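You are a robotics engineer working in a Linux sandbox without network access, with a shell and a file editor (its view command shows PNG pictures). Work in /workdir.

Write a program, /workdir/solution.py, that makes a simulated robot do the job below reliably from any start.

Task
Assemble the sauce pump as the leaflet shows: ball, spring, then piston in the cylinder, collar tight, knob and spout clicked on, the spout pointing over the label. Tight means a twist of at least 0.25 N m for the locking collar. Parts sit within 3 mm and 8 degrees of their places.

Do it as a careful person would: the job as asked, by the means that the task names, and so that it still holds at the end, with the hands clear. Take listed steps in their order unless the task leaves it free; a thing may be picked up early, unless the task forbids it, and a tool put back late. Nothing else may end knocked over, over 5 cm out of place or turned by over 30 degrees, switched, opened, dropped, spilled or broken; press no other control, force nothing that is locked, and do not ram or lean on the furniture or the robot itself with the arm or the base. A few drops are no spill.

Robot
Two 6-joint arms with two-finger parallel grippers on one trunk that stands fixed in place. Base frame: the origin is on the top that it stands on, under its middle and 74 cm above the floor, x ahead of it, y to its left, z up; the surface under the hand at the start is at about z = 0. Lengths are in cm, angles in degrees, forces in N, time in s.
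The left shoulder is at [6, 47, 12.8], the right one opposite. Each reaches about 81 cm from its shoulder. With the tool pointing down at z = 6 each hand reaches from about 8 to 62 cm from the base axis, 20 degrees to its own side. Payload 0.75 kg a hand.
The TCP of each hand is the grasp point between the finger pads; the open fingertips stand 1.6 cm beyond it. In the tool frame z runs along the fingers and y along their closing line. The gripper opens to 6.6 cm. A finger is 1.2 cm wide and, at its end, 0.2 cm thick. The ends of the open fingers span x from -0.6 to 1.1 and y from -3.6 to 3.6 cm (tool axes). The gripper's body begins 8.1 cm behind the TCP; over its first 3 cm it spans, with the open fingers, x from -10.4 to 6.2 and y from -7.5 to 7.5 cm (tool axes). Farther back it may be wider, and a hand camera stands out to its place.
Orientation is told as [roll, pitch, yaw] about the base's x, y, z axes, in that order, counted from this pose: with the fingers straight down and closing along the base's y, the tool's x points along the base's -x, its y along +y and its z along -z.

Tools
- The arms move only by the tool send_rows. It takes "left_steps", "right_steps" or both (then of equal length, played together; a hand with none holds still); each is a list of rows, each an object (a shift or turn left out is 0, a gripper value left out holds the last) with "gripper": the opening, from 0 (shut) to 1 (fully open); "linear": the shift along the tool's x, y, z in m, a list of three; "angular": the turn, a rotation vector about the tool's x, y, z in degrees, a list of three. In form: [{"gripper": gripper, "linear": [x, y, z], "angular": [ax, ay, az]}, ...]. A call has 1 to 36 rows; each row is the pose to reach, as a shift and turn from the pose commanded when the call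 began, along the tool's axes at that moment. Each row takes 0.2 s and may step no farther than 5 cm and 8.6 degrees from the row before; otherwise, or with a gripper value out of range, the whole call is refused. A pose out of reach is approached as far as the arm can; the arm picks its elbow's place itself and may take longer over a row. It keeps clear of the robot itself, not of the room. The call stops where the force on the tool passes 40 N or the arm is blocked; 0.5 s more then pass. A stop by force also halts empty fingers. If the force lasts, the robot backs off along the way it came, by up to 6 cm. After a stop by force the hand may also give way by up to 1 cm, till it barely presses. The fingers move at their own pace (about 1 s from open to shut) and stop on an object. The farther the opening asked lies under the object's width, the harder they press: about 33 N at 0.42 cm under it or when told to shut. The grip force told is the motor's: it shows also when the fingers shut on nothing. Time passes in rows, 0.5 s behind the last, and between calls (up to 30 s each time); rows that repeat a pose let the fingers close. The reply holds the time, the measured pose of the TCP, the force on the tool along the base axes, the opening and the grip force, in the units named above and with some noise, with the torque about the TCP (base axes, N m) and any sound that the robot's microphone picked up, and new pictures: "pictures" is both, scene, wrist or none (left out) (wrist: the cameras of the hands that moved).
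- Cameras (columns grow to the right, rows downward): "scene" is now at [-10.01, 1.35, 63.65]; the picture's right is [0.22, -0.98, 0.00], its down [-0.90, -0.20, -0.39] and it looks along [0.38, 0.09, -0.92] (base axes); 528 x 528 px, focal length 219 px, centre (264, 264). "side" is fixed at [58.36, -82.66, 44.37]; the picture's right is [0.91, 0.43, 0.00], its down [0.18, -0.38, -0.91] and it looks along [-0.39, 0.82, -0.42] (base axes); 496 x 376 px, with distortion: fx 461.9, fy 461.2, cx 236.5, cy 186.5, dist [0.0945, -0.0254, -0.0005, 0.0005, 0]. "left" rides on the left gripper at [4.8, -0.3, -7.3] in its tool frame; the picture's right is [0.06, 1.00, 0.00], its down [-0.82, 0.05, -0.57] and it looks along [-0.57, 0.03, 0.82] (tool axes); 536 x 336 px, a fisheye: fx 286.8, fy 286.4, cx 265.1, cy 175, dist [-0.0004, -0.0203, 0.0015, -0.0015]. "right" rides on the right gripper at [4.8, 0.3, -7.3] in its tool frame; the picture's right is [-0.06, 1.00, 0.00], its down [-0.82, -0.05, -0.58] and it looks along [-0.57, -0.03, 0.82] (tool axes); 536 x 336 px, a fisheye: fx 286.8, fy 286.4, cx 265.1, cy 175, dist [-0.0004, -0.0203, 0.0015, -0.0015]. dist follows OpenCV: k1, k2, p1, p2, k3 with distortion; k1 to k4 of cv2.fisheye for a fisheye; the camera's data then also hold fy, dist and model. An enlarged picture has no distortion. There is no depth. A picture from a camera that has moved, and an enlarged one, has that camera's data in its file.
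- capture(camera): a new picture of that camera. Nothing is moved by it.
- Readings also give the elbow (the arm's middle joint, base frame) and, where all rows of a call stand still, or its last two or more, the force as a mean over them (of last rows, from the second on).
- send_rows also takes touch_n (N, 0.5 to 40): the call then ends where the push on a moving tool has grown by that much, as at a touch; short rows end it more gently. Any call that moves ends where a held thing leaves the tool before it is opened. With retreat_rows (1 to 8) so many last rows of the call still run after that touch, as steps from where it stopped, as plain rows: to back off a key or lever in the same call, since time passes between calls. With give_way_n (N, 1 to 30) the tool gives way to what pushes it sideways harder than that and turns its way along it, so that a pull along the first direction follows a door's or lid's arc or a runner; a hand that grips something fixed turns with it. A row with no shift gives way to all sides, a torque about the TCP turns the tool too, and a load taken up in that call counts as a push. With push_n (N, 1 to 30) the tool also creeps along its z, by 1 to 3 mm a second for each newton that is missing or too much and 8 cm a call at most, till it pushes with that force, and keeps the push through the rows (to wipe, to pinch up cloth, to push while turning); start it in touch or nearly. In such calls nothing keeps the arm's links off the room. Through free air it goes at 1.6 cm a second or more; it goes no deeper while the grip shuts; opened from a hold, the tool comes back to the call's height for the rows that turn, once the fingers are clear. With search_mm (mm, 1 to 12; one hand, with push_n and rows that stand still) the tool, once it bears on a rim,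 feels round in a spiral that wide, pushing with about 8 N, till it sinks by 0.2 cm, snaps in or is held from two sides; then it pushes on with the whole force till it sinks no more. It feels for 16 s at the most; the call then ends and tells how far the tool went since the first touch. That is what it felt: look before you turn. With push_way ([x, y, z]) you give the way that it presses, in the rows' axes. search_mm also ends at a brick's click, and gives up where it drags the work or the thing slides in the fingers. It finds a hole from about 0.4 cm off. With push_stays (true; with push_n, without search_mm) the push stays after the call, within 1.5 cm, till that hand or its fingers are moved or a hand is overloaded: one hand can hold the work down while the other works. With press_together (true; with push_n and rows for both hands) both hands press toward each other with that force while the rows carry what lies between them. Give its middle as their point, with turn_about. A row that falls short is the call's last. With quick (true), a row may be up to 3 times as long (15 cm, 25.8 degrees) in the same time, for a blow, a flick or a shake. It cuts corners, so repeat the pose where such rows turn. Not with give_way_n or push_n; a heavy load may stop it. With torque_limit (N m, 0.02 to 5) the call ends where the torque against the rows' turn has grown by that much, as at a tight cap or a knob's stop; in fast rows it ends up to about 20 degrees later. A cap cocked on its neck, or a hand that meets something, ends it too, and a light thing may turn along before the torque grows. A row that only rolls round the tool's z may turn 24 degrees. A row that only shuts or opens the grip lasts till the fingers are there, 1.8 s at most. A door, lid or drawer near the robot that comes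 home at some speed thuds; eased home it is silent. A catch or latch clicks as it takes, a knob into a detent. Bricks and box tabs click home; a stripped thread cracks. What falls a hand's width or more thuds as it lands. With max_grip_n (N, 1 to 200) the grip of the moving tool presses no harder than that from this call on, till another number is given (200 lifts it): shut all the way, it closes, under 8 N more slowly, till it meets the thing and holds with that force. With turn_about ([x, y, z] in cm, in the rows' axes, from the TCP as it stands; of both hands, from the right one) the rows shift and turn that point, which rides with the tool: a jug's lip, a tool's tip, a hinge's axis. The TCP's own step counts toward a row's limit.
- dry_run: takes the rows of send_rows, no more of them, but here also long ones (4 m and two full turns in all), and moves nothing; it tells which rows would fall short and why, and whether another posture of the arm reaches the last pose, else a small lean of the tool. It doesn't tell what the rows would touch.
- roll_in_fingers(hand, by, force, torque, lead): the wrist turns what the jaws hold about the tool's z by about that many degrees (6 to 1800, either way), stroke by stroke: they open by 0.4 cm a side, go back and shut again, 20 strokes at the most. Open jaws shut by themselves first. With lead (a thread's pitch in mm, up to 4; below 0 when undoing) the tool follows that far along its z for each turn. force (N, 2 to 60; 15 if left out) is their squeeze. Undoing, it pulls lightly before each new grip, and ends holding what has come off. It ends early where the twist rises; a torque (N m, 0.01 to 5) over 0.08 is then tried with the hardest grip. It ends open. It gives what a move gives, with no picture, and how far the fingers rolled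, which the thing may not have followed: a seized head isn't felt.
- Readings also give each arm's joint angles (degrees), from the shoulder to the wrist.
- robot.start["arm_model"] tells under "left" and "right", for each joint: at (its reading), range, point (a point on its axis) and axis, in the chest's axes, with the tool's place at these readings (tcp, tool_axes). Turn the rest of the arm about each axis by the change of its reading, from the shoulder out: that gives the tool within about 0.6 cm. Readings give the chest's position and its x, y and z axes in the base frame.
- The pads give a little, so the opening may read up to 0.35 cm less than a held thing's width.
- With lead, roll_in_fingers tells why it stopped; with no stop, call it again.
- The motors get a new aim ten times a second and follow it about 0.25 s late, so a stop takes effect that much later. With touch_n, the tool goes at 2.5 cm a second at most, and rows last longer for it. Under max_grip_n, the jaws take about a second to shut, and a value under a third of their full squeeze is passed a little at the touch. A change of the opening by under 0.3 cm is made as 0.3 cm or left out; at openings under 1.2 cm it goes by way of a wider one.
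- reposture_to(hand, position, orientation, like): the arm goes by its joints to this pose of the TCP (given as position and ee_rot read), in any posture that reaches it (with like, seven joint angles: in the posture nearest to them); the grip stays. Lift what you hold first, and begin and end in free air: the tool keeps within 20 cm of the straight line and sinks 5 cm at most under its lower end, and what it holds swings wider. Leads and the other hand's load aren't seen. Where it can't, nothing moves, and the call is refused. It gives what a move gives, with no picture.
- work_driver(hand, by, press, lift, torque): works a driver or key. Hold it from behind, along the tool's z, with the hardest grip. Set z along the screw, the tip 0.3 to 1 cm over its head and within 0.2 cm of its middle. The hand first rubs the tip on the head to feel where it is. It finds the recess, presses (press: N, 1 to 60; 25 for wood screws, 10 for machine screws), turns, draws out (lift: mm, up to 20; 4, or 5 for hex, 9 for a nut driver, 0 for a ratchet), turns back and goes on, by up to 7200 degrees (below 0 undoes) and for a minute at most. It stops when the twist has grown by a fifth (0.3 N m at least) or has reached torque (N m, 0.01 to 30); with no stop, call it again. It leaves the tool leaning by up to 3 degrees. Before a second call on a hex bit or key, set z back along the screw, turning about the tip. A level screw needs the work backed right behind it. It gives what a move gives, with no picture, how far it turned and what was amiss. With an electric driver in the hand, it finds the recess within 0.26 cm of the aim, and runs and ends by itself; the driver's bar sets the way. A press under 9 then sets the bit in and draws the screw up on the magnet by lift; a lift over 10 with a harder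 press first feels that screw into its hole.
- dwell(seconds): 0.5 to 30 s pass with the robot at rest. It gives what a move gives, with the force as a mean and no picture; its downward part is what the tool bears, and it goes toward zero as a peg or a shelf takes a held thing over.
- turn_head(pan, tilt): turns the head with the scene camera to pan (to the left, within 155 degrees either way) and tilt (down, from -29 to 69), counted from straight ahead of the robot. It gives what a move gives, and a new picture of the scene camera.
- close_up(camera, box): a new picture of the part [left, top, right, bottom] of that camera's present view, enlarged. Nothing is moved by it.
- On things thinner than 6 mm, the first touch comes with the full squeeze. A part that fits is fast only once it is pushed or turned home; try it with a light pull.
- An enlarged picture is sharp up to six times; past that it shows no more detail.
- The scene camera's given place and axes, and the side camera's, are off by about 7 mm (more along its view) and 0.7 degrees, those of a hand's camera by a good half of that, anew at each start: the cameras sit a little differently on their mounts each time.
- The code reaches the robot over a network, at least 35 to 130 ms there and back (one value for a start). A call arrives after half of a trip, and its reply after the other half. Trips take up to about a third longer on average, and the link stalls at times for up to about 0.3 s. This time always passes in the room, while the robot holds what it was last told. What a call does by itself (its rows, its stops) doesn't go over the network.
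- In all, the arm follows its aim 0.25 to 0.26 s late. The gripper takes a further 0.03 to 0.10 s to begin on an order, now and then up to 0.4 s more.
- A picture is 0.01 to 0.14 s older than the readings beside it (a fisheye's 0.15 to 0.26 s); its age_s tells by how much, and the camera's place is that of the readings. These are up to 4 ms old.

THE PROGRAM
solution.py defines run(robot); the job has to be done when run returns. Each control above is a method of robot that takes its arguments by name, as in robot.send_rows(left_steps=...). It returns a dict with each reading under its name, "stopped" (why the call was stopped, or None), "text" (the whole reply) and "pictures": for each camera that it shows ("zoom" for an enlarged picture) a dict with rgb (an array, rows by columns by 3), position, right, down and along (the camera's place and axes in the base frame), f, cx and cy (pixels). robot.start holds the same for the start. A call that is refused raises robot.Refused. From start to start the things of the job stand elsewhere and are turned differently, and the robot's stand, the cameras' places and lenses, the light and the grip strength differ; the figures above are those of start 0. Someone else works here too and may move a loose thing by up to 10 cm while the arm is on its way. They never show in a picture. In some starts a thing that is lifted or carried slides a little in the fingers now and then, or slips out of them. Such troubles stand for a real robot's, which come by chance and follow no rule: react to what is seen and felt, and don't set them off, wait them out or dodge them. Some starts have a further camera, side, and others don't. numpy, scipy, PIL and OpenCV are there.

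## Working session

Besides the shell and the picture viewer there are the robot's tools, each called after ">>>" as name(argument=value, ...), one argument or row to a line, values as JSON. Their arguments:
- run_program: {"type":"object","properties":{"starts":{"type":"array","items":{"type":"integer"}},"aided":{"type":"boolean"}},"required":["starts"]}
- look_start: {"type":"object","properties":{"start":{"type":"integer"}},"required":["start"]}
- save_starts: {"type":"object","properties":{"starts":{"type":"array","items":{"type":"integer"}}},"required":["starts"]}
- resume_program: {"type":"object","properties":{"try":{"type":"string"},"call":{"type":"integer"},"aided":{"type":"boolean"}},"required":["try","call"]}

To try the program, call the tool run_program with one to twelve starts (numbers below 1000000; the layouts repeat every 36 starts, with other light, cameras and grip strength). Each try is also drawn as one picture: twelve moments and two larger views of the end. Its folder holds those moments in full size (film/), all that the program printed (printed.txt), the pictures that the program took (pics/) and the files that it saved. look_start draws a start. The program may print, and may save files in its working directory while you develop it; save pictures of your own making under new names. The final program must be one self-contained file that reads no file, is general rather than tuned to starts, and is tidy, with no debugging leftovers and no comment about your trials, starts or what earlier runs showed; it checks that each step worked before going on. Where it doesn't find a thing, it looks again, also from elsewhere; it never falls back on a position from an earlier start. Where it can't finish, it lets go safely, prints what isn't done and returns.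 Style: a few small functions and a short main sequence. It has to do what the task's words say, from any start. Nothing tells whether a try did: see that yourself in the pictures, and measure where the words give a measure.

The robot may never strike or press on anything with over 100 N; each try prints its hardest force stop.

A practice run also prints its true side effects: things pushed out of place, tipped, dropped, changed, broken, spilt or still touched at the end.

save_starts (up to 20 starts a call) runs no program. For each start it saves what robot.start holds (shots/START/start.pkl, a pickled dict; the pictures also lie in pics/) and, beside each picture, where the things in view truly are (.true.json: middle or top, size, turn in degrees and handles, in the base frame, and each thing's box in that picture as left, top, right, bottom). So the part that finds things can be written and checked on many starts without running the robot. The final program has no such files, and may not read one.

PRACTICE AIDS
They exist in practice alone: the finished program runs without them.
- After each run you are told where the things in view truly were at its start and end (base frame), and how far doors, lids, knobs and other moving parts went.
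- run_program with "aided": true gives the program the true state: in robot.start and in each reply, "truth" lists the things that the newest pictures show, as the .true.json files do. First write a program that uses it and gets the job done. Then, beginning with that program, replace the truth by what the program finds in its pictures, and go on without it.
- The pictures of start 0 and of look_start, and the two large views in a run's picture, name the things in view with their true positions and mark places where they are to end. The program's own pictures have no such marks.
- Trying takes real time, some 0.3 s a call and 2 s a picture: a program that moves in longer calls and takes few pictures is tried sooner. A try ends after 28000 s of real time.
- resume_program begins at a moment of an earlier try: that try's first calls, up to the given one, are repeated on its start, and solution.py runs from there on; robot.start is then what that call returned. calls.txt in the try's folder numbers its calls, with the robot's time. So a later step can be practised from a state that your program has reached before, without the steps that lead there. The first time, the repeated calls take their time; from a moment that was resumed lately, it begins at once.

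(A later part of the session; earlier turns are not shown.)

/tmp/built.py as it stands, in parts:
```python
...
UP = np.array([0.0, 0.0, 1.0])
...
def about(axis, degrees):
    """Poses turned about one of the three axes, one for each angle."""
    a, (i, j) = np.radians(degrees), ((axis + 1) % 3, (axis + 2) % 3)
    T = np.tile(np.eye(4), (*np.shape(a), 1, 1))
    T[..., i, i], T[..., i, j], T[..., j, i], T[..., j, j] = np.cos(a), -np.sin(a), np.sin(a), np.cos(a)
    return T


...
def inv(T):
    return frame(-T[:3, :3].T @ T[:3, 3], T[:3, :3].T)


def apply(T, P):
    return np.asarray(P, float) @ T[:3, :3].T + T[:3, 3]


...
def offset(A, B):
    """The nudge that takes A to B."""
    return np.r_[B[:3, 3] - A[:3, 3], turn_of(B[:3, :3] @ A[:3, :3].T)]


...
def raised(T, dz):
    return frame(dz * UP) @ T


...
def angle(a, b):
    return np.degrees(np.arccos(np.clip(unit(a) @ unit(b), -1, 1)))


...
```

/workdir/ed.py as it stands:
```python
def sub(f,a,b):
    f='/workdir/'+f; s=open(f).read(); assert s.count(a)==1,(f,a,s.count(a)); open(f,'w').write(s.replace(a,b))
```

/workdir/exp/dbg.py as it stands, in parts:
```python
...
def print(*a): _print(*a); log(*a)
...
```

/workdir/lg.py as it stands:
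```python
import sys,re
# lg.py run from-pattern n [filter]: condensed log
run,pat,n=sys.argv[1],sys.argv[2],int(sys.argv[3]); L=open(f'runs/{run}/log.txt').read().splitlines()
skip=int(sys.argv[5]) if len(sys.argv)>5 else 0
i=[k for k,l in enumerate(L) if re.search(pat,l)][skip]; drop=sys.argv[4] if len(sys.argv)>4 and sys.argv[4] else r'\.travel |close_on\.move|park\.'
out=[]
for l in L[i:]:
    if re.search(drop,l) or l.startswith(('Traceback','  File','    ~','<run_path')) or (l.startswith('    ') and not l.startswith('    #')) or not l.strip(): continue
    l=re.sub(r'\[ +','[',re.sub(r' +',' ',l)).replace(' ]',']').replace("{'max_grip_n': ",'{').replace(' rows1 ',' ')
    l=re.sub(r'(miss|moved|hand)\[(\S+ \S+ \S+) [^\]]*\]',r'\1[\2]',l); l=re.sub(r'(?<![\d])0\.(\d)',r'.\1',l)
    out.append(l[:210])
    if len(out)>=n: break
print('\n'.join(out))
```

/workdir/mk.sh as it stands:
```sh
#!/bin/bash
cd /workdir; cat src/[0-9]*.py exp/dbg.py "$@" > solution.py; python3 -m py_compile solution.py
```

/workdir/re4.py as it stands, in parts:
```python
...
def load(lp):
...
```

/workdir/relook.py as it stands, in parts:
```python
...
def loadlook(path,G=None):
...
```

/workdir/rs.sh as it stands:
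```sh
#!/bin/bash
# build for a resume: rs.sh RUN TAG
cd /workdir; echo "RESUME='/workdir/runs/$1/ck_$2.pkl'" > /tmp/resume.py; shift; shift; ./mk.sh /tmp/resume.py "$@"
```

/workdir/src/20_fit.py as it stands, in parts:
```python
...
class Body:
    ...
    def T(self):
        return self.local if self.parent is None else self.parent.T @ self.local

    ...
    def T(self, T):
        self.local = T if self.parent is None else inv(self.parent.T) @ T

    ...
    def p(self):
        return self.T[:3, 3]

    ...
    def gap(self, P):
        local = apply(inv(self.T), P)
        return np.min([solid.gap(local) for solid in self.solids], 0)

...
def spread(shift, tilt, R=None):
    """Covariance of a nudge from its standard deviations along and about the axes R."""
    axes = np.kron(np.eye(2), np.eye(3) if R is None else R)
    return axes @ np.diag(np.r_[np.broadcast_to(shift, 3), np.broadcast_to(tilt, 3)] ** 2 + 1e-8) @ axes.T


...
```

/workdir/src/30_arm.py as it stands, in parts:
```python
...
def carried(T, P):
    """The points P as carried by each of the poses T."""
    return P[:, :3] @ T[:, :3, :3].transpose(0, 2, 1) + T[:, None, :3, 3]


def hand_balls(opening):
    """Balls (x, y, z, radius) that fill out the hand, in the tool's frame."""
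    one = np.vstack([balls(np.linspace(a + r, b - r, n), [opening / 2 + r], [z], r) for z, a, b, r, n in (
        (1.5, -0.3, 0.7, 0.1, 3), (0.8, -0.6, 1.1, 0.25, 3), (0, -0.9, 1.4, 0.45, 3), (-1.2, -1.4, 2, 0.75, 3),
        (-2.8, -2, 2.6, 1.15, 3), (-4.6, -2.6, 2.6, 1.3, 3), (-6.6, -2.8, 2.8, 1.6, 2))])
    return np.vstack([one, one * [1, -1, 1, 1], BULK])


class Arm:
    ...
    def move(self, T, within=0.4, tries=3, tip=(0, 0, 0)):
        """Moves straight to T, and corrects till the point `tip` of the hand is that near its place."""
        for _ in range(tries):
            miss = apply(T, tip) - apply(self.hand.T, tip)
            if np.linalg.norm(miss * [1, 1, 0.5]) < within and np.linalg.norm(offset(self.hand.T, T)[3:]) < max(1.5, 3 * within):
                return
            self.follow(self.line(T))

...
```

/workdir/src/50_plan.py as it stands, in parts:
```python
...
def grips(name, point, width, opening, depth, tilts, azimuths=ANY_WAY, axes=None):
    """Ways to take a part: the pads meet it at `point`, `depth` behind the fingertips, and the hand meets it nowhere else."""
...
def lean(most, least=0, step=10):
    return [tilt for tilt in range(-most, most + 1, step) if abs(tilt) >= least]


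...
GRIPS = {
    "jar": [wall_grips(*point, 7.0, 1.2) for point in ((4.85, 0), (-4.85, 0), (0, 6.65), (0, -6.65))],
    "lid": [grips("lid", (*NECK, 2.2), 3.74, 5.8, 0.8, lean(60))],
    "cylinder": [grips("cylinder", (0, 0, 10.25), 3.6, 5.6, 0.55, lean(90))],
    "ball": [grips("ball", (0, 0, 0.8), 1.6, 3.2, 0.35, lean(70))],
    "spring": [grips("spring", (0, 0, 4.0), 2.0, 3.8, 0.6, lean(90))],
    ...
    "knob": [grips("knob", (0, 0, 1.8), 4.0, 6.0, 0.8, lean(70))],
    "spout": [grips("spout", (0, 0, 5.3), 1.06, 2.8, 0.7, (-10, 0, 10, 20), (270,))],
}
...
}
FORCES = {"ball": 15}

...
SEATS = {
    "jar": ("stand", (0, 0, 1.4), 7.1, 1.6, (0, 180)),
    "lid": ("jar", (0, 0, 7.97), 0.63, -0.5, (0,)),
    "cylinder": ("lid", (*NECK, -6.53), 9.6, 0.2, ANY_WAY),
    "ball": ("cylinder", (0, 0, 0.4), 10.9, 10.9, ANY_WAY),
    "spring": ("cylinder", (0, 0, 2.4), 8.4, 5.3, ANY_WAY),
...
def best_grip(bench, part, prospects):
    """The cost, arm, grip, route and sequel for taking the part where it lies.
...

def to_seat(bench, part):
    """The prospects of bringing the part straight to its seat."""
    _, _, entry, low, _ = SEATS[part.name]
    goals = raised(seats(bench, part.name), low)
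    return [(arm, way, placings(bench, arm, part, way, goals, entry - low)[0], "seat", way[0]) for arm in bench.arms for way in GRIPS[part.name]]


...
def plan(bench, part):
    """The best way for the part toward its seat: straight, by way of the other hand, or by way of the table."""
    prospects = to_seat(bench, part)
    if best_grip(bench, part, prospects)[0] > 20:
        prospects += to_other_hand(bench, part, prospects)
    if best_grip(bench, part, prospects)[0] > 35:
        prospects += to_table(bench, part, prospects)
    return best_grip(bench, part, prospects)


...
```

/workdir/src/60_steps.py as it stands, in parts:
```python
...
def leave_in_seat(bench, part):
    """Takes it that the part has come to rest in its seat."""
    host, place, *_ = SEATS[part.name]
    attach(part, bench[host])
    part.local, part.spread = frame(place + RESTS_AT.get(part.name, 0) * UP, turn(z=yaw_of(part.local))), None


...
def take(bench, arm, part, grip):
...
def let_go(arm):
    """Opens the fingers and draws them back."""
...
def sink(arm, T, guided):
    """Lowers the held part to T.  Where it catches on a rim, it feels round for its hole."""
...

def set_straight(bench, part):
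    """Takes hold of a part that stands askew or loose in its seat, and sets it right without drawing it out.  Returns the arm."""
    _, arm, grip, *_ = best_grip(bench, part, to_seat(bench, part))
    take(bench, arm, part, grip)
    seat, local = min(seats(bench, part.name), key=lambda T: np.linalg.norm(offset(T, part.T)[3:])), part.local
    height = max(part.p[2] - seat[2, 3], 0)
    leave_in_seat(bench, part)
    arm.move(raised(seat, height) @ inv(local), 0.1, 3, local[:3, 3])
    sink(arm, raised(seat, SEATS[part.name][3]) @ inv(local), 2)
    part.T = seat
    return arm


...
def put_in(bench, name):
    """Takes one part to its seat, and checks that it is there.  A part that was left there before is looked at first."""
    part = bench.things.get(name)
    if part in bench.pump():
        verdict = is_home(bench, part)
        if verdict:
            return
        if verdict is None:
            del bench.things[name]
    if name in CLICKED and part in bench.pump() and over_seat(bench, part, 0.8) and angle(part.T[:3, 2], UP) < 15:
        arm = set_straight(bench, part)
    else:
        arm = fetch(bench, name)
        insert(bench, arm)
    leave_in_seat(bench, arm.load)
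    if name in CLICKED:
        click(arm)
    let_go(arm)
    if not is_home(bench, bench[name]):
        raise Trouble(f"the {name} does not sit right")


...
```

```bash
cd /workdir && cat > e_.py <<'E'
from ed import sub
sub('src/60_steps.py','''def set_straight(bench, part):
    """Takes hold of a part that stands askew or loose in its seat, and sets it right without drawing it out.  Returns the arm."""
    _, arm, grip, *_ = best_grip(bench, part, to_seat(bench, part))
    take(bench, arm, part, grip)
    seat, local = min(seats(bench, part.name), key=lambda T: np.linalg.norm(offset(T, part.T)[3:])), part.local
    height = max(part.p[2] - seat[2, 3], 0)
    leave_in_seat(bench, part)
    arm.move(raised(seat, height) @ inv(local), 0.1, 3, local[:3, 3])
    sink(arm, raised(seat, SEATS[part.name][3]) @ inv(local), 2)
    part.T = seat
    return arm
''','''def set_straight(bench, part, ways):
    """Takes hold of a part that stands askew or loose in its seat, and sets it right without drawing it out.  Returns the arm."""
    _, arm, grip, *_ = best_grip(bench, part, to_seat(bench, part, ways))
    part.spread = spread(0.15, 4)
    take(bench, arm, part, grip)
    seat, local = min(seats(bench, part.name), key=lambda T: np.linalg.norm(offset(T, part.T)[3:])), part.local
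    height = max(part.p[2] - seat[2, 3], 0)
    leave_in_seat(bench, part)
    arm.move(raised(seat, height) @ inv(local), 0.1, 3, local[:3, 3])
    sink(arm, raised(seat, SEATS[part.name][3]) @ inv(local), 2)
    part.T = seat
    return arm
''')
sub('src/60_steps.py','''        arm = set_straight(bench, part)
''','''        if name == "spout" and part.snapped:
            let_go(set_straight(bench, part, [SPOUT_LEVER]))
        arm = set_straight(bench, part, GRIPS[name])
''')
sub('src/50_plan.py','''FORCES = {''','''SPOUT_LEVER = grips("spout", (0, -4, 5.9), 1.06, 2.8, 0.7, lean(20), (90, 270))
FORCES = {''')
sub('src/50_plan.py','def to_seat(bench, part):','def to_seat(bench, part, ways):')
sub('src/50_plan.py','for arm in bench.arms for way in GRIPS[part.name]]','for arm in bench.arms for way in ways]')
sub('src/50_plan.py','prospects = to_seat(bench, part)','prospects = to_seat(bench, part, GRIPS[part.name])')
E
python3 e_.py; cat > exp/turn_test.py <<'E'

_seats=seats; _ins=insert; BAD=[0]
def seats(bench,name): return _seats(bench,name)@about(2,BAD[0]*(name=='spout'))
def insert(bench,arm):
    BAD[0]=12*(bench.failures==0)
    try: _ins(bench,arm)
    finally: BAD[0]=0
E
./rs.sh 045_start34 put_in_knob exp/turn_test.py
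```

```text
(no output)
```

>>> resume_program(
  try="045_start34",
  call=482,
  aided=true,
)

```text
start 34: the program ran to its end; ended at 941 s after 138 calls; force stops 0; side effects: none; picture: runs/047_start34/film.png
truly, at the start (base frame, cm): sauce pump stand middle [23.0, 2.2, 4.3], turned -86.0 degrees; sauce jar middle [42.8, 6.0, 4.3], turned 78.0 degrees; pump lid middle [29.4, 33.9, 1.6], turned 103.0 degrees; pump cylinder middle [12.8, -30.8, 5.4], turned 60.0 degrees; valve ball middle [28.5, -23.0, 2.8], turned -90.0 degrees; pump spring middle [24.2, -27.9, 2.4], turned -55.0 degrees; pump piston middle [36.6, -31.4, 3.9], turned -125.0 degrees; locking collar middle [36.5, 19.1, 1.4], turned 28.0 degrees; plunger knob middle [42.7, 33.3, 1.4], turned -105.0 degrees; pump spout middle [38.3, -22.1, 0.9], turned 93.0 degrees; leaflet middle [61.1, -24.0, 13.3], turned -89.0 degrees
truly, at the end (base frame, cm): sauce pump stand middle [23.0, 2.2, 4.3], turned -86.0 degrees; sauce jar middle [22.9, 2.2, 5.7], turned 92.0 degrees; pump lid middle [22.9, 2.1, 10.9], turned -89.0 degrees; pump cylinder middle [24.7, 2.2, 8.2], turned -10.0 degrees; valve ball middle [24.7, 2.2, 4.0], turned -29.0 degrees; pump spring middle [24.8, 2.2, 7.6], turned 36.0 degrees; pump piston middle [24.6, 2.2, 13.9], turned -31.0 degrees; locking collar middle [24.7, 2.2, 12.8], turned -11.0 degrees; plunger knob middle [24.5, 2.1, 18.1], turned 153.0 degrees; pump spout middle [16.4, 1.9, 13.5], turned -87.0 degrees; tined rotor middle [31.0, 90.5, 6.1], turned -90.0 degrees
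Trouble: the spout does not sit right.
The pump is assembled.
```

```bash
cd /workdir && python3 lg.py 047_start34 "pick spout" 60 '\.travel |close_on\.move|park\.|lift\.|let_go|grip|insert\.|sink' | sed 's/ jar:.*stand:[^ ]* [^ ]* [^ ]*//' | cut -c1-150
```

```text
 pick spout right hand cost 13.2 w1.88 lean 13 [28. 33. 92. 15. 53. -74.]
 look0 #9 close_on r ok hand[-.02 .2 .07] spout:.42/169[1.6 1.06 -.04]t97/97
 look1 #12 close_on r ok hand[-.04 .06 -.18] spout:.54/164[1.65 .75 -.02]t97/97
 look2 #22 hand_over r ok hand[-.05 .12 .08] spout:.72/142[1.42 .21 .17]t51/50
 look3 #28 close_on l ok hand[.32 .02 -.1] spout:.69/196[1.1 .09 -.01]t50/50
 look4 #31 close_on l ok hand[.13 -.05 .02] spout:.76/195[1.28 .2 .07]t50/50
 look5 #47 insert l ok hand[.16 -.14 -.07] lid:.80/225[1.24 .07 .16]t1/0 spout:.69/263[1.18 0. -.04]t1/1
 look6 #54 insert l ok hand[.13 -.03 -.02] spout:.65/240[1.2 .06 -.08]t1/0 lid:.80/159[1.21 .12 .16]t1/0
 look7 #61 insert l ok hand[.17 -.07 -.03] spout:.64/209[1.2 .06 -.03]t1/1 lid:.79/114[1.24 .1 .16]t1/0
 #62 l press {'push_n': 4} moved[-.21 .02 -.79] z16.48 F[-3.7, 8.3, -.8] Mz.1 w.99
 ! 63 send_rows {'heard': 'snap'}
 #63 l press {'push_n': 10} moved[-.03 -.01 -.16] z16.32 F[-.5, -.9, 11.6] Mz.04 w.99
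 #64 l press {'push_n': 1} moved[-.01 .03 -0.] z16.32 F[.2, -.4, 7.6] Mz.0 w.99
 look8 #68 inspect l ok hand[.02 -.06 .25] spout:.63/171[1.07 -.06 -.29]t1/0 lid:.84/55[1.13 .15 .14]t1/0
 look9 #71 inspect l ok hand[.06 -.02 -.16] spout:.75/164[1.21 .08 .09]t0/0 lid:.82/69[1.16 .28 .16]t1/0
 inspect spout False [-.04 .03 .17] 12.9 spout[16.5, 1.4, 13.5]y-75.0t0
Trouble: the spout does not sit right.
 survey # 90 leaflet:.84 rack:.81 stand:.00[1.3 .2 0.]
 look10 #94 inspect l ok hand[.09 -.08 .14] spout:.78/187[1.17 0. -.2]t1/0 lid:.77/63[1.14 .22 .15]t1/0
 look11 #97 inspect l ok hand[.06 .03 -.02] spout:.78/177[1.25 .05 -.14]t2/0 lid:.89/61[1.27 .16 .15]t1/0
 inspect spout False [.16 -.01 -.06] 13.2 spout[16.5, 1.4, 13.5]y-75.0t0
 look12 #103 close_on l ok hand[.06 -.08 -.02] spout:.66/153[1.38 .01 -.09]t1/0 lid:.66/49[1.36 .14 .16]t1/0 stand:.96/21[1.39 .14 .02]t0/0
 look13 #105 close_on l ok hand[-.02 0. .08] spout:.71/144[1.22 .04 -.14]t1/0 lid:.60/36[1.2 .11 .15]t1/0 stand:.94/53[1.24 .13 .01]t0/0
 ! 113 send_rows {'heard': 'pop'}
 #113 l set_straight.move rows4 miss[.14 .01 -.03] p[17.03 1.97 16.72] F[-4.9, 14.8, -.4] w.95
 #114 l set_straight.move miss[.08 .03 -.01] p[16.97 1.99 16.74] F[-4.4, 15.8, -.5] w.95
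 ! 115 send_rows {'heard': 'snap'}
 look14 #120 close_on l ok hand[.15 -.09 .24] spout:.62/194[1.21 -.14 -.15]t1/0 lid:.91/95[1.24 .01 .14]t1/0
 look15 #122 close_on l ok hand[.16 -.08 -.21] spout:.67/176[1.14 -.04 -.07]t1/0 lid:.97/60[1.19 .08 .15]t1/0
 #129 l press {'push_n': 1} moved[-.02 .02 -.01] z16.41 F[7.2, -15.6, 6.5] Mz-.07 w.99
 look16 #133 inspect l ok hand[.1 -.01 .09] spout:.68/195[1.25 -.07 -.09]t0/0 lid:.83/71[1.28 .1 .15]t1/0 stand:.99/5[1.29 .05 .01]t0/0
 inspect spout True [.05 -.03 0.] 2.9 spout[16.4, 1.9, 13.5]y-87.0t0
== put_in_spout True call 133 pics 28 clock 925.2 cpu 59 spout[16.4, 1.9, 13.5]y-87.0t0
== rest True call 137 pics 28 clock 941.0 cpu 59
The pump is assembled.
FINAL knob[.2 -.3 -0.]y-0t1
```

```bash
cd /workdir && python3 lg.py 047_start34 "look6 " 9 'zzz' | cut -c1-150;  python3 lg.py 046_start33 "look9 " 12 'zzz' | cut -c1-110; python3 - <<'E'
import pickle,numpy as np
np.set_printoptions(precision=2,suppress=True)
print(pickle.load(open('runs/047_start34/look007.pkl','rb'))['pre']['things']['spout'][0])
E
```

```text
 look6 #54 insert l ok hand[.13 -.03 -.02] spout:.65/240[1.2 .06 -.08]t1/0 lid:.80/159[1.21 .12 .16]t1/0 jar:.79/6[1.41 .22 .11]t0/0 stand:.60/185[1.2
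 #55 l insert.move miss[-.18 -.02 -.13] p[20.25 2.31 18.01] F[7.1, -17.8, 2.8] w.99
 #56 l insert.move miss[-.01 .02 .03] p[20.42 2.35 18.17] F[-7.0, 13.2, -5.5] w.99
 #57 l sink.lower miss[.01 -.03 .14] p[20.44 2.3 17.96] F[.4, -1.6, 4.8] w.99
 #58 l sink.lower miss[-.02 .06 -.16] p[20.42 2.38 17.46] F[-.3, -3.7, 4.8] w.99
 #59 l sink.lower miss[-.08 .01 .05] p[20.36 2.33 17.3] F[2.2, -4.5, 3.9] w.99
 look7 #61 insert l ok hand[.17 -.07 -.03] spout:.64/209[1.2 .06 -.03]t1/1 lid:.79/114[1.24 .1 .16]t1/0 jar:.78/6[1.43 .2 .11]t0/0 stand:.63/180[1.31 
 #62 l press {'push_n': 4} moved[-.21 .02 -.79] z16.48 F[-3.7, 8.3, -.8] Mz.1 w.99
 ! 63 send_rows {'heard': 'snap'}
 look9 #92 insert r ok hand[.03 -.01 -.16] spout:.58/233[.57 .5 -.16]t1/1 lid:.68/238[.63 .53 .08]t0/0 jar:.70
 #93 r insert.move miss[-.07 .02 .06] p[39.96 -13.34 18.] F[15.7, 13.2, 4.6] w.99
 #94 r insert.move miss[-.15 -.08 .08] p[39.87 -13.44 18.02] F[-13.0, -10.3, -6.2] w.99
 #95 r insert.move miss[-.1 .04 .1] p[39.93 -13.33 18.05] F[-11.5, -9.4, -4.7] w.99
 #96 r sink.lower miss[.14 -.03 .02] p[40.16 -13.4 17.72] F[1.6, 2.3, 5.7] w.99
 #97 r sink.lower miss[.11 -.04 -.07] p[40.13 -13.4 17.3] F[3.4, 1.8, 5.0] w.99
 #98 r sink.lower miss[-.04 .01 -.04] p[39.98 -13.36 16.91] F[3.0, 1.7, 5.6] w.99
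 #99 r sink.lower miss[-.04 .07 -.02] p[39.98 -13.3 16.55] F[3.8, 2.5, 4.7] w.99
 #100 r sink.lower miss[-.01 -.01 -0.] p[39.97 -13.31 16.24] F[7.0, 5.5, 11.6] w.99
 look10 #102 insert r ok hand[-.05 -.01 0.] spout:.58/208[.45 .55 -.13]t0/1 lid:.76/226[.65 .48 .18]t0/0 jar:.
 #103 r press {'push_n': 4} moved[-.04 .06 -.01] z16.23 F[6.4, 5.3, 10.4] Mz.07 w.99
 #104 r press {'push_n': 10} moved[.03 .06 -.04] z16.19 F[9.0, 6.5, 15.1] Mz.03 w.99
[[-0.01  0.98 -0.18  1.1 ]
 [ 1.    0.01  0.01 -0.05]
 [ 0.01 -0.18 -0.98  6.08]
 [ 0.    0.    0.    1.  ]]
```

```bash
cd /workdir && cat > e_.py <<'E'
from relook import *
np.set_printoptions(precision=2,suppress=True)
for f in ('047_start34/look007','045_start32/look057','046_start33/look010'):
    view,groups,bodies,others,d=loadlook(f'runs/{f}.pkl')
    fb=hand_balls(0.99); lid=[b for b in bodies if b.name=='lid'][0]
    for dz in (0,-0.9):
        P=carried(raised(view.mount.T,dz)[None],fb)[0]
        print(f,dz,[(o.name,round((o.gap(P)-fb[:,3]).min(),2)) for o in others[1:] if o.name in('knob','collar','piston','lid')])
    print([(o.name,apply(inv(lid.T),o.p),round(angle(o.T[:3,2],UP),1)) for o in others[1:] if o.name in('knob','piston','spout')])
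E
python3 e_.py
```

```text
047_start34/look007 0 [('lid', np.float64(4.24)), ('knob', np.float64(0.02)), ('collar', np.float64(2.76)), ('piston', np.float64(2.14))]
047_start34/look007 -0.9 [('lid', np.float64(3.34)), ('knob', np.float64(0.02)), ('collar', np.float64(2.23)), ('piston', np.float64(1.73))]
[('knob', array([-0.02,  1.72,  7.41]), np.float64(1.3)), ('piston', array([-0.05,  1.81,  0.61]), np.float64(1.3)), ('spout', array([-0.02, -3.69,  1.65]), np.float64(0.1))]
045_start32/look057 0 [('lid', np.float64(5.36)), ('knob', np.float64(0.4)), ('collar', np.float64(3.68)), ('piston', np.float64(2.69))]
045_start32/look057 -0.9 [('lid', np.float64(4.62)), ('knob', np.float64(-0.03)), ('collar', np.float64(2.96)), ('piston', np.float64(2.09))]
[('knob', array([0.04, 1.79, 7.38]), np.float64(0.4)), ('piston', array([-0.03,  1.79,  0.58]), np.float64(0.4)), ('spout', array([ 0.1 , -3.62,  2.83]), np.float64(0.2))]
046_start33/look010 0 [('lid', np.float64(3.29)), ('knob', np.float64(1.88)), ('collar', np.float64(2.21)), ('piston', np.float64(3.57))]
046_start33/look010 -0.9 [('lid', np.float64(2.39)), ('knob', np.float64(1.86)), ('collar', np.float64(1.92)), ('piston', np.float64(3.39))]
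[('knob', array([0.08, 1.97, 7.42]), np.float64(1.7)), ('spout', array([ 0.01, -3.53,  0.8 ]), np.float64(0.1)), ('piston', array([-0.03,  1.78,  0.63]), np.float64(1.7))]
```

```bash
cd /workdir && sed -i 's/1.06, 2.8, 0.7, (-10, 0, 10, 20), (270,))/1.06, 2.8, 0.7, (0, 10, 20), (270,))/' src/50_plan.py && OMP_NUM_THREADS=1 timeout 570 python3 feas.py | sed 's/ st\[.*| .*spo//; s/ [0-9]*s$//' | tail -36 | paste - - - -; ./mk.sh
```

```text
 0 r30w2t3t>l12w2t13h>(0,0)	 1 r35w2t23t>l13w2t3h>(0,0)	 2 r19w1t8h>(0,0)	 3 r31w1t22t>l12w2t13h>(0,0)
 4 r30w2t3t>l12w2t3h>(0,0)	 5 r22w1t47h>(0,0)	 6 r14w2t13h>(0,0)	 7 r32w1t7t>l12w2t13h>(0,0)
 8 st[ 19. -10.] shift[0. 0.]  |	 9 r12w2t3h>(0,0)	10 l16w2t13h>(0,0)	11 r36w1t7t>l12w2t13h>(0,0)
12 r14w2t13h>(0,0)	13 r16w2t7h>(1,0)	14 r31w2t3t>l13w2t13h>(0,0)	15 r21w1t8h>(0,0)
16 r38w1t10t>l14w2t3h>(0,0)	17 r39w1t36t>l12w2t3h>(0,0)	18 r14w2t3h>(1,0)	19 r13w2t3h>(0,0)
20 r19w1t7h>(0,0)	21 r15w1t8h>(0,0)	22 r19w1t8h>(0,0)	23 r14w2t13h>(0,0)
24 r12w2t3h>(0,0)	25 r17w2t3h>(0,0)	26 r18w1t7h>(0,0)	27 r13w2t3h>(0,0)
28 r14w2t13h>(0,0)	29 r41w1t45t>l13w2t3h>(0,0)	30 r18w2t3h>(0,0)	31 r32w1t22t>l12w2t13h>(0,0)
32 r31w2t7t>l12w2t13h>(0,0)	33 r31w2t3t>l12w2t13h>(0,0)	34 r14w2t3h>(0,0)	35 r14w2t13h>(0,0)
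```

>>> run_program(
  starts=[36,37,38,39,40,41,42,43,44,45,46,47],
  aided=true,
)

```text
start 36: the program ran to its end; ended at 1149 s after 688 calls; force stops 0; side effects: none; picture: runs/048_start36/film.png
truly, at the start (base frame, cm): sauce pump stand middle [37.2, -12.0, 4.3], turned -108.0 degrees; sauce jar middle [13.8, 3.4, 4.3], turned -94.0 degrees; pump lid middle [25.9, 42.4, 1.6], turned 153.0 degrees; pump cylinder middle [17.6, -24.4, 5.4], turned 126.0 degrees; valve ball middle [28.5, -28.0, 2.8], turned -90.0 degrees; pump spring middle [24.4, -12.4, 2.4], turned 117.0 degrees; pump piston middle [6.7, -25.3, 3.9], turned -130.0 degrees; locking collar middle [47.7, 21.6, 1.4], turned -48.0 degrees; plunger knob middle [35.1, 3.9, 1.4], turned -126.0 degrees; pump spout middle [39.0, -28.4, 0.9], turned 104.0 degrees; leaflet middle [59.9, -23.9, 13.3], turned -92.0 degrees
truly, at the end (base frame, cm): sauce pump stand middle [37.2, -11.9, 4.3], turned -109.0 degrees; sauce jar middle [37.2, -11.9, 5.7], turned 70.0 degrees; pump lid middle [37.2, -11.9, 10.9], turned -112.0 degrees; pump cylinder middle [38.9, -12.6, 8.2], turned 70.0 degrees; valve ball middle [38.9, -12.6, 4.0], turned -68.0 degrees; pump spring middle [38.9, -12.6, 7.6], turned 157.0 degrees; pump piston middle [38.9, -12.5, 13.9], turned 105.0 degrees; locking collar middle [38.9, -12.5, 12.8], turned 173.0 degrees; plunger knob middle [39.0, -12.4, 18.1], turned -130.0 degrees; pump spout middle [31.1, -9.6, 13.5], turned -109.0 degrees; tined rotor middle [31.0, 85.5, 6.1], turned -90.0 degrees
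Trouble: the right arm was stopped: stopped in row 1 (right hand): the held thing left the tool; the commanded pose is now the measured one.
The pump is assembled.

start 37: the program ran to its end; ended at 1150 s after 711 calls; force stops 0; side effects: none; picture: runs/048_start37/film.png
truly, at the start (base frame, cm): sauce pump stand middle [28.9, -4.5, 4.3], turned -5.0 degrees; sauce jar middle [14.0, 6.9, 4.3], turned -174.0 degrees; pump lid middle [8.8, 25.3, 1.6], turned 26.0 degrees; pump cylinder middle [15.7, -18.3, 5.4], turned -136.0 degrees; valve ball middle [23.5, -28.0, 2.8], turned -90.0 degrees; pump spring middle [10.9, -10.2, 2.4], turned -13.0 degrees; pump piston middle [33.1, -28.2, 3.9], turned -160.0 degrees; locking collar middle [26.5, 47.0, 1.4], turned 162.0 degrees; plunger knob middle [25.5, 33.8, 1.4], turned 25.0 degrees; pump spout middle [11.7, -27.5, 0.9], turned -134.0 degrees; leaflet middle [47.8, -20.3, 13.3], turned -94.0 degrees
truly, at the end (base frame, cm): sauce pump stand middle [29.0, -4.5, 4.3], turned -5.0 degrees; sauce jar middle [29.0, -4.4, 5.7], turned 174.0 degrees; pump lid middle [29.0, -4.3, 10.9], turned -7.0 degrees; pump cylinder middle [29.2, -2.5, 8.2], turned 173.0 degrees; valve ball middle [29.2, -2.5, 4.0], turned -41.0 degrees; pump spring middle [29.2, -2.5, 7.6], turned -101.0 degrees; pump piston middle [29.2, -2.4, 13.9], turned -112.0 degrees; locking collar middle [29.2, -2.5, 12.8], turned -44.0 degrees; plunger knob middle [29.2, -2.3, 18.1], turned -84.0 degrees; pump spout middle [28.2, -10.8, 13.5], turned -7.0 degrees; tined rotor middle [26.0, 85.5, 6.1], turned -90.0 degrees
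Trouble: the jar is not where it was.
Trouble: the jar does not go in.
The pump is assembled.

start 38: the program ran to its end; ended at 1066 s after 668 calls; force stops 0; side effects: none; picture: runs/048_start38/film.png
truly, at the start (base frame, cm): sauce pump stand middle [18.6, -4.7, 4.3], turned -101.0 degrees; sauce jar middle [44.4, 0.6, 4.3], turned -142.0 degrees; pump lid middle [33.6, 20.1, 1.6], turned -153.0 degrees; pump cylinder middle [20.0, -17.0, 5.4], turned -163.0 degrees; valve ball middle [28.5, -28.0, 2.8], turned -90.0 degrees; pump spring middle [19.8, -42.0, 2.4], turned -158.0 degrees; pump piston middle [39.3, -18.2, 3.9], turned 140.0 degrees; locking collar middle [15.9, 8.3, 1.4], turned 117.0 degrees; plunger knob middle [33.4, 43.5, 1.4], turned 7.0 degrees; pump spout middle [35.2, -37.1, 0.9], turned -15.0 degrees; leaflet middle [53.8, -34.0, 13.3], turned -93.0 degrees
truly, at the end (base frame, cm): sauce pump stand middle [24.7, -4.5, 4.3], turned -102.0 degrees; sauce jar middle [24.7, -4.6, 5.7], turned -102.0 degrees; pump lid middle [24.8, -4.8, 10.9], turned -101.0 degrees; pump cylinder middle [26.6, -5.1, 8.2], turned -168.0 degrees; pump spring middle [26.7, -5.1, 7.6], turned -167.0 degrees; pump piston middle [26.6, -5.1, 13.9], turned 177.0 degrees; locking collar middle [26.5, -5.1, 12.8], turned 138.0 degrees; plunger knob middle [26.6, -5.1, 18.1], turned -138.0 degrees; pump spout middle [18.4, -3.3, 13.5], turned -104.0 degrees; tined rotor middle [31.0, 85.5, 6.1], turned -90.0 degrees; leaflet middle [53.8, -34.0, 13.3], turned -93.0 degrees
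Trouble: the spout has missed its port.
The pump is assembled.

start 39: the program ran to its end; ended at 952 s after 626 calls; force stops 0; side effects: none; picture: runs/048_start39/film.png
truly, at the start (base frame, cm): sauce pump stand middle [27.3, -7.3, 4.3], turned -79.0 degrees; sauce jar middle [27.7, 9.1, 4.3], turned 20.0 degrees; pump lid middle [25.7, 29.2, 1.6], turned -3.0 degrees; pump cylinder middle [43.9, -5.5, 5.4], turned -112.0 degrees; valve ball middle [28.5, -28.0, 2.8], turned -90.0 degrees; pump spring middle [42.0, -26.2, 2.4], turned -15.0 degrees; pump piston middle [43.2, -11.3, 3.9], turned 168.0 degrees; locking collar middle [50.1, 7.0, 1.4], turned 6.0 degrees; plunger knob middle [25.3, 48.7, 1.4], turned 87.0 degrees; pump spout middle [39.6, -18.5, 0.9], turned -80.0 degrees; leaflet middle [58.3, -30.7, 13.3], turned -90.0 degrees
truly, at the end (base frame, cm): sauce pump stand middle [27.3, -7.3, 4.3], turned -79.0 degrees; sauce jar middle [27.4, -7.2, 5.7], turned -81.0 degrees; pump lid middle [27.4, -7.2, 10.9], turned -81.0 degrees; pump cylinder middle [29.3, -6.9, 8.2], turned -119.0 degrees; valve ball middle [29.3, -6.9, 4.0], turned -71.0 degrees; pump spring middle [29.3, -6.9, 7.6], turned -17.0 degrees; pump piston middle [29.2, -7.0, 13.9], turned 150.0 degrees; locking collar middle [29.2, -6.9, 12.8], turned -88.0 degrees; plunger knob middle [29.2, -7.1, 18.1], turned 113.0 degrees; pump spout middle [21.0, -8.4, 13.5], turned -79.0 degrees; tined rotor middle [31.0, 85.5, 6.1], turned -90.0 degrees; leaflet middle [58.3, -30.7, 13.3], turned -90.0 degrees
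The pump is assembled.

start 40: the program ran to its end; ended at 663 s after 480 calls; force stops 0; side effects: none; picture: runs/048_start40/film.png
truly, at the start (base frame, cm): sauce pump stand middle [11.8, -26.0, 4.3], turned 19.0 degrees; sauce jar middle [19.0, -3.3, 4.3], turned -49.0 degrees; pump lid middle [40.8, -3.2, 1.6], turned 96.0 degrees; pump cylinder middle [42.9, -44.6, 5.4], turned 58.0 degrees; valve ball middle [28.5, -28.0, 2.8], turned -90.0 degrees; pump spring middle [42.2, -35.7, 2.4], turned -138.0 degrees; pump piston middle [36.1, -15.5, 3.9], turned -180.0 degrees; locking collar middle [26.6, 11.6, 1.4], turned -163.0 degrees; plunger knob middle [14.3, 20.0, 1.4], turned -99.0 degrees; pump spout middle [25.4, -53.6, 0.9], turned 65.0 degrees; leaflet middle [60.0, -27.3, 13.3], turned -90.0 degrees
truly, at the end (base frame, cm): sauce pump stand middle [15.4, -28.6, 4.3], turned 22.0 degrees; sauce jar middle [15.5, -28.5, 5.7], turned 22.0 degrees; pump lid middle [15.6, -28.5, 10.9], turned 22.0 degrees; pump cylinder middle [14.8, -26.9, 8.2], turned 79.0 degrees; pump spring middle [15.0, -26.9, 7.6], turned -146.0 degrees; pump piston middle [29.0, -9.6, 3.9], turned -135.0 degrees; locking collar middle [26.6, 11.6, 1.4], turned -163.0 degrees; plunger knob middle [14.3, 20.0, 1.4], turned -99.0 degrees; pump spout middle [25.4, -53.6, 0.9], turned 65.0 degrees; tined rotor middle [31.0, 85.5, 6.1], turned -90.0 degrees
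Trouble: the piston or the cylinder is not to be seen.
Trouble: the piston or the cylinder is not to be seen.
Trouble: the piston or the cylinder is not to be seen.
Trouble: the piston or the cylinder is not to be seen.
Trouble: the piston or the cylinder is not to be seen.
Trouble: the piston or the cylinder is not to be seen.
Not done: fitting the piston, fitting the collar, tightening the collar, fitting the knob, fitting the spout.

start 41: the program ran to its end; ended at 496 s after 316 calls; force stops 0; side effects: pump cylinder is still touched; picture: runs/048_start41/film.png
truly, at the start (base frame, cm): sauce pump stand middle [22.0, 4.6, 4.3], turned -167.0 degrees; sauce jar middle [16.7, -21.2, 4.3], turned 157.0 degrees; pump lid middle [27.3, 24.3, 1.6], turned 114.0 degrees; pump cylinder middle [40.1, -22.4, 5.4], turned 5.0 degrees; valve ball middle [28.5, -28.0, 2.8], turned -90.0 degrees; pump spring middle [12.2, -35.4, 2.4], turned -23.0 degrees; pump piston middle [28.3, -7.3, 3.9], turned -35.0 degrees; locking collar middle [6.5, 32.1, 1.4], turned 85.0 degrees; plunger knob middle [34.6, 43.2, 1.4], turned 30.0 degrees; pump spout middle [25.8, -34.4, 1.4], turned 113.0 degrees; leaflet middle [54.1, -24.8, 13.3], turned -88.0 degrees
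truly, at the end (base frame, cm): sauce pump stand middle [22.0, 4.6, 4.3], turned -167.0 degrees; sauce jar middle [21.9, 4.7, 5.7], turned -167.0 degrees; pump lid middle [21.9, 4.7, 10.9], turned -165.0 degrees; pump cylinder middle [29.5, -55.7, 24.2], turned 156.0 degrees; valve ball middle [28.5, -28.0, 2.8], turned -90.0 degrees; pump spring middle [12.2, -35.4, 2.4], turned -23.0 degrees; pump piston middle [28.3, -7.3, 3.9], turned -35.0 degrees; locking collar middle [6.5, 32.1, 1.4], turned 85.0 degrees; plunger knob middle [34.6, 43.2, 1.4], turned 30.0 degrees; pump spout middle [25.8, -34.4, 1.4], turned 113.0 degrees; tined rotor middle [31.0, 85.5, 6.1], turned -90.0 degrees; leaflet middle [54.1, -24.8, 13.3], turned -88.0 degrees
Trouble: the cylinder is not where it was.
Trouble: the cylinder is not where it was.
Trouble: the cylinder sits badly in the fingers.
Trouble: the cylinder sits badly in the fingers.
Trouble: the cylinder sits badly in the fingers.
Trouble: the cylinder sits badly in the fingers.
Not done: fitting the cylinder, fitting the ball, fitting the spring, fitting the piston, fitting the collar, tightening the collar, fitting the knob, fitting the spout.

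start 42: the program ran to its end; ended at 914 s after 580 calls; force stops 0; side effects: none; picture: runs/048_start42/film.png
truly, at the start (base frame, cm): sauce pump stand middle [23.2, 9.7, 4.3], turned -24.0 degrees; sauce jar middle [40.4, 6.9, 4.3], turned 79.0 degrees; pump lid middle [46.9, 33.5, 1.6], turned -100.0 degrees; pump cylinder middle [39.3, -36.8, 5.4], turned -51.0 degrees; valve ball middle [28.5, -18.0, 2.8], turned -90.0 degrees; pump spring middle [7.3, -31.7, 2.4], turned 41.0 degrees; pump piston middle [39.0, -22.6, 3.9], turned 95.0 degrees; locking collar middle [19.8, 32.0, 1.4], turned -36.0 degrees; plunger knob middle [32.2, 29.8, 1.4], turned -16.0 degrees; pump spout middle [35.2, -27.7, 0.9], turned -144.0 degrees; leaflet middle [55.7, -25.3, 13.3], turned -95.0 degrees
truly, at the end (base frame, cm): sauce pump stand middle [23.2, 9.7, 4.3], turned -24.0 degrees; sauce jar middle [23.2, 9.8, 5.7], turned -26.0 degrees; pump lid middle [23.2, 9.9, 10.9], turned -27.0 degrees; pump cylinder middle [24.0, 11.4, 8.2], turned 70.0 degrees; valve ball middle [24.0, 11.4, 4.0], turned -54.0 degrees; pump spring middle [23.9, 11.4, 7.6], turned -64.0 degrees; pump piston middle [24.0, 11.4, 13.9], turned -172.0 degrees; locking collar middle [24.0, 11.5, 12.8], turned -117.0 degrees; plunger knob middle [24.1, 11.4, 18.1], turned -54.0 degrees; pump spout middle [20.3, 4.0, 13.5], turned -25.0 degrees
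The pump is assembled.

start 43: the program ran to its end; ended at 1023 s after 664 calls; force stops 0; side effects: none; picture: runs/048_start43/film.png
truly, at the start (base frame, cm): sauce pump stand middle [20.3, -3.0, 4.3], turned 60.0 degrees; sauce jar middle [43.8, 1.8, 4.3], turned -148.0 degrees; pump lid middle [26.3, 29.4, 1.6], turned -68.0 degrees; pump cylinder middle [14.6, -20.0, 5.4], turned 53.0 degrees; valve ball middle [28.5, -28.0, 2.8], turned -90.0 degrees; pump spring middle [38.3, -16.6, 2.4], turned -155.0 degrees; pump piston middle [41.8, -21.2, 3.9], turned 18.0 degrees; locking collar middle [24.3, 11.0, 1.4], turned -166.0 degrees; plunger knob middle [34.3, 17.0, 1.4], turned -161.0 degrees; pump spout middle [20.5, -31.6, 0.9], turned -20.0 degrees; leaflet middle [58.8, -31.1, 13.3], turned -89.0 degrees
truly, at the end (base frame, cm): sauce pump stand middle [20.3, -3.0, 4.3], turned 60.0 degrees; sauce jar middle [20.4, -2.9, 5.7], turned -122.0 degrees; pump lid middle [20.3, -2.9, 10.9], turned 57.0 degrees; pump cylinder middle [18.9, -2.0, 8.2], turned 65.0 degrees; valve ball middle [18.9, -2.0, 4.0], turned -3.0 degrees; pump spring middle [18.8, -2.0, 7.6], turned 18.0 degrees; pump piston middle [18.9, -1.9, 13.9], turned 119.0 degrees; locking collar middle [18.8, -1.9, 12.8], turned 179.0 degrees; plunger knob middle [19.0, -1.9, 18.1], turned 78.0 degrees; pump spout middle [25.8, -6.5, 13.5], turned 57.0 degrees; tined rotor middle [31.0, 85.5, 6.1], turned -90.0 degrees; leaflet middle [58.8, -31.1, 13.3], turned -89.0 degrees
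Trouble: the lid is not where it was.
The pump is assembled.

start 44: the program ran to its end; ended at 933 s after 596 calls; force stops 0; side effects: none; picture: runs/048_start44/film.png
truly, at the start (base frame, cm): sauce pump stand middle [18.6, -9.7, 4.3], turned -7.0 degrees; sauce jar middle [29.8, 7.0, 4.3], turned -101.0 degrees; pump lid middle [16.7, 25.2, 1.6], turned -111.0 degrees; pump cylinder middle [49.9, -0.3, 5.4], turned 135.0 degrees; valve ball middle [28.5, -28.0, 2.8], turned -90.0 degrees; pump spring middle [35.0, -42.6, 2.4], turned -121.0 degrees; pump piston middle [45.6, -14.0, 3.9], turned -130.0 degrees; locking collar middle [53.1, 21.5, 1.4], turned -87.0 degrees; plunger knob middle [29.1, 19.4, 1.4], turned -171.0 degrees; pump spout middle [24.5, -43.0, 4.3], turned 178.0 degrees; leaflet middle [51.5, -40.7, 13.3], turned -88.0 degrees
truly, at the end (base frame, cm): sauce pump stand middle [18.6, -9.8, 4.3], turned -7.0 degrees; sauce jar middle [18.6, -9.9, 5.7], turned -8.0 degrees; pump lid middle [18.5, -10.0, 10.9], turned -9.0 degrees; pump cylinder middle [18.8, -8.2, 8.2], turned -175.0 degrees; valve ball middle [18.8, -8.2, 4.0], turned -107.0 degrees; pump spring middle [18.7, -8.2, 7.6], turned -103.0 degrees; pump piston middle [18.8, -8.3, 13.9], turned 159.0 degrees; locking collar middle [18.8, -8.2, 12.8], turned -153.0 degrees; plunger knob middle [18.8, -8.3, 18.1], turned -177.0 degrees; pump spout middle [17.5, -16.4, 13.5], turned -8.0 degrees; leaflet middle [51.5, -40.7, 13.3], turned -88.0 degrees; tined rotor middle [31.0, 85.5, 6.1], turned -90.0 degrees
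The pump is assembled.

start 45: the program ran to its end; ended at 899 s after 593 calls; force stops 0; side effects: none; picture: runs/048_start45/film.png
truly, at the start (base frame, cm): sauce pump stand middle [21.9, -1.1, 4.3], turned 162.0 degrees; sauce jar middle [24.3, 15.5, 4.3], turned -95.0 degrees; pump lid middle [22.9, 34.6, 1.6], turned -7.0 degrees; pump cylinder middle [12.3, -14.3, 5.4], turned 12.0 degrees; valve ball middle [23.5, -23.0, 2.8], turned -90.0 degrees; pump spring middle [19.3, -21.8, 2.4], turned 142.0 degrees; pump piston middle [35.2, -12.7, 3.9], turned -126.0 degrees; locking collar middle [5.0, 18.2, 1.4], turned -93.0 degrees; plunger knob middle [42.1, 38.9, 1.4], turned -118.0 degrees; pump spout middle [33.5, -21.6, 0.9], turned 131.0 degrees; leaflet middle [52.7, -22.0, 13.3], turned -82.0 degrees
truly, at the end (base frame, cm): sauce pump stand middle [21.9, -1.1, 4.3], turned 161.0 degrees; sauce jar middle [21.9, -1.2, 5.7], turned 160.0 degrees; pump lid middle [21.9, -1.3, 10.9], turned 159.0 degrees; pump cylinder middle [21.2, -3.0, 8.2], turned -26.0 degrees; valve ball middle [21.2, -3.0, 4.0], turned -104.0 degrees; pump spring middle [21.2, -3.1, 7.6], turned -178.0 degrees; pump piston middle [21.2, -3.0, 13.9], turned -43.0 degrees; locking collar middle [21.2, -3.0, 12.8], turned -35.0 degrees; plunger knob middle [21.2, -2.9, 18.1], turned 119.0 degrees; pump spout middle [24.1, 4.8, 13.5], turned 161.0 degrees
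The pump is assembled.

start 46: the program ran to its end; ended at 1341 s after 824 calls; force stops 0; side effects: none; picture: runs/048_start46/film.png
truly, at the start (base frame, cm): sauce pump stand middle [17.2, -20.2, 4.3], turned -132.0 degrees; sauce jar middle [12.3, 15.8, 4.3], turned -21.0 degrees; pump lid middle [28.5, 36.2, 1.6], turned -81.0 degrees; pump cylinder middle [37.6, -34.7, 5.4], turned 41.0 degrees; valve ball middle [28.5, -18.0, 2.8], turned -90.0 degrees; pump spring middle [21.9, -7.4, 2.4], turned -56.0 degrees; pump piston middle [34.7, -12.5, 3.9], turned -106.0 degrees; locking collar middle [28.3, 24.7, 1.4], turned -63.0 degrees; plunger knob middle [52.6, 31.3, 1.4], turned 77.0 degrees; pump spout middle [35.5, -7.1, 0.9], turned -100.0 degrees; leaflet middle [58.3, -18.5, 13.3], turned -94.0 degrees
truly, at the end (base frame, cm): sauce pump stand middle [17.2, -20.3, 4.3], turned -132.0 degrees; sauce jar middle [17.3, -20.4, 5.7], turned 46.0 degrees; pump lid middle [17.3, -20.5, 10.9], turned -135.0 degrees; pump cylinder middle [18.5, -21.8, 8.2], turned 61.0 degrees; valve ball middle [18.5, -21.8, 4.0], turned -77.0 degrees; pump spring middle [18.5, -21.8, 7.6], turned 19.0 degrees; pump piston middle [18.6, -21.7, 13.9], turned 12.0 degrees; locking collar middle [18.6, -21.7, 12.8], turned -41.0 degrees; plunger knob middle [18.6, -21.7, 18.1], turned 82.0 degrees; pump spout middle [12.6, -15.9, 13.5], turned -134.0 degrees; tined rotor middle [31.0, 95.5, 6.1], turned -90.0 degrees
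Trouble: the piston or the cylinder is not to be seen.
Trouble: the piston or the cylinder is not to be seen.
Trouble: the piston or the cylinder is not to be seen.
Trouble: the spout sits badly in the fingers.
The pump is assembled.

start 47: the program ran to its end; ended at 980 s after 648 calls; force stops 0; side effects: none; picture: runs/048_start47/film.png
truly, at the start (base frame, cm): sauce pump stand middle [29.5, -6.6, 4.3], turned -88.0 degrees; sauce jar middle [22.5, 10.2, 4.3], turned 50.0 degrees; pump lid middle [10.7, 29.7, 1.6], turned 134.0 degrees; pump cylinder middle [41.7, -16.1, 5.4], turned 21.0 degrees; valve ball middle [28.5, -28.0, 2.8], turned -90.0 degrees; pump spring middle [18.6, -35.5, 2.4], turned -9.0 degrees; pump piston middle [11.5, -12.3, 3.9], turned -60.0 degrees; locking collar middle [35.3, 41.8, 1.4], turned 71.0 degrees; plunger knob middle [43.3, 18.6, 1.4], turned 146.0 degrees; pump spout middle [35.5, -29.7, 0.9], turned -113.0 degrees; leaflet middle [57.7, -27.3, 13.3], turned -92.0 degrees
truly, at the end (base frame, cm): sauce pump stand middle [29.5, -6.6, 4.3], turned -88.0 degrees; sauce jar middle [29.4, -6.7, 5.7], turned 91.0 degrees; pump lid middle [29.3, -6.7, 10.9], turned -90.0 degrees; pump cylinder middle [31.1, -6.7, 8.2], turned -10.0 degrees; valve ball middle [31.1, -6.7, 4.0], turned -44.0 degrees; pump spring middle [31.1, -6.7, 7.6], turned 14.0 degrees; pump piston middle [31.1, -6.8, 13.9], turned -151.0 degrees; locking collar middle [31.1, -6.7, 12.8], turned 76.0 degrees; plunger knob middle [31.1, -6.9, 18.1], turned 69.0 degrees; pump spout middle [22.8, -6.8, 13.5], turned -88.0 degrees; tined rotor middle [31.0, 85.5, 6.1], turned -90.0 degrees
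The pump is assembled.
```

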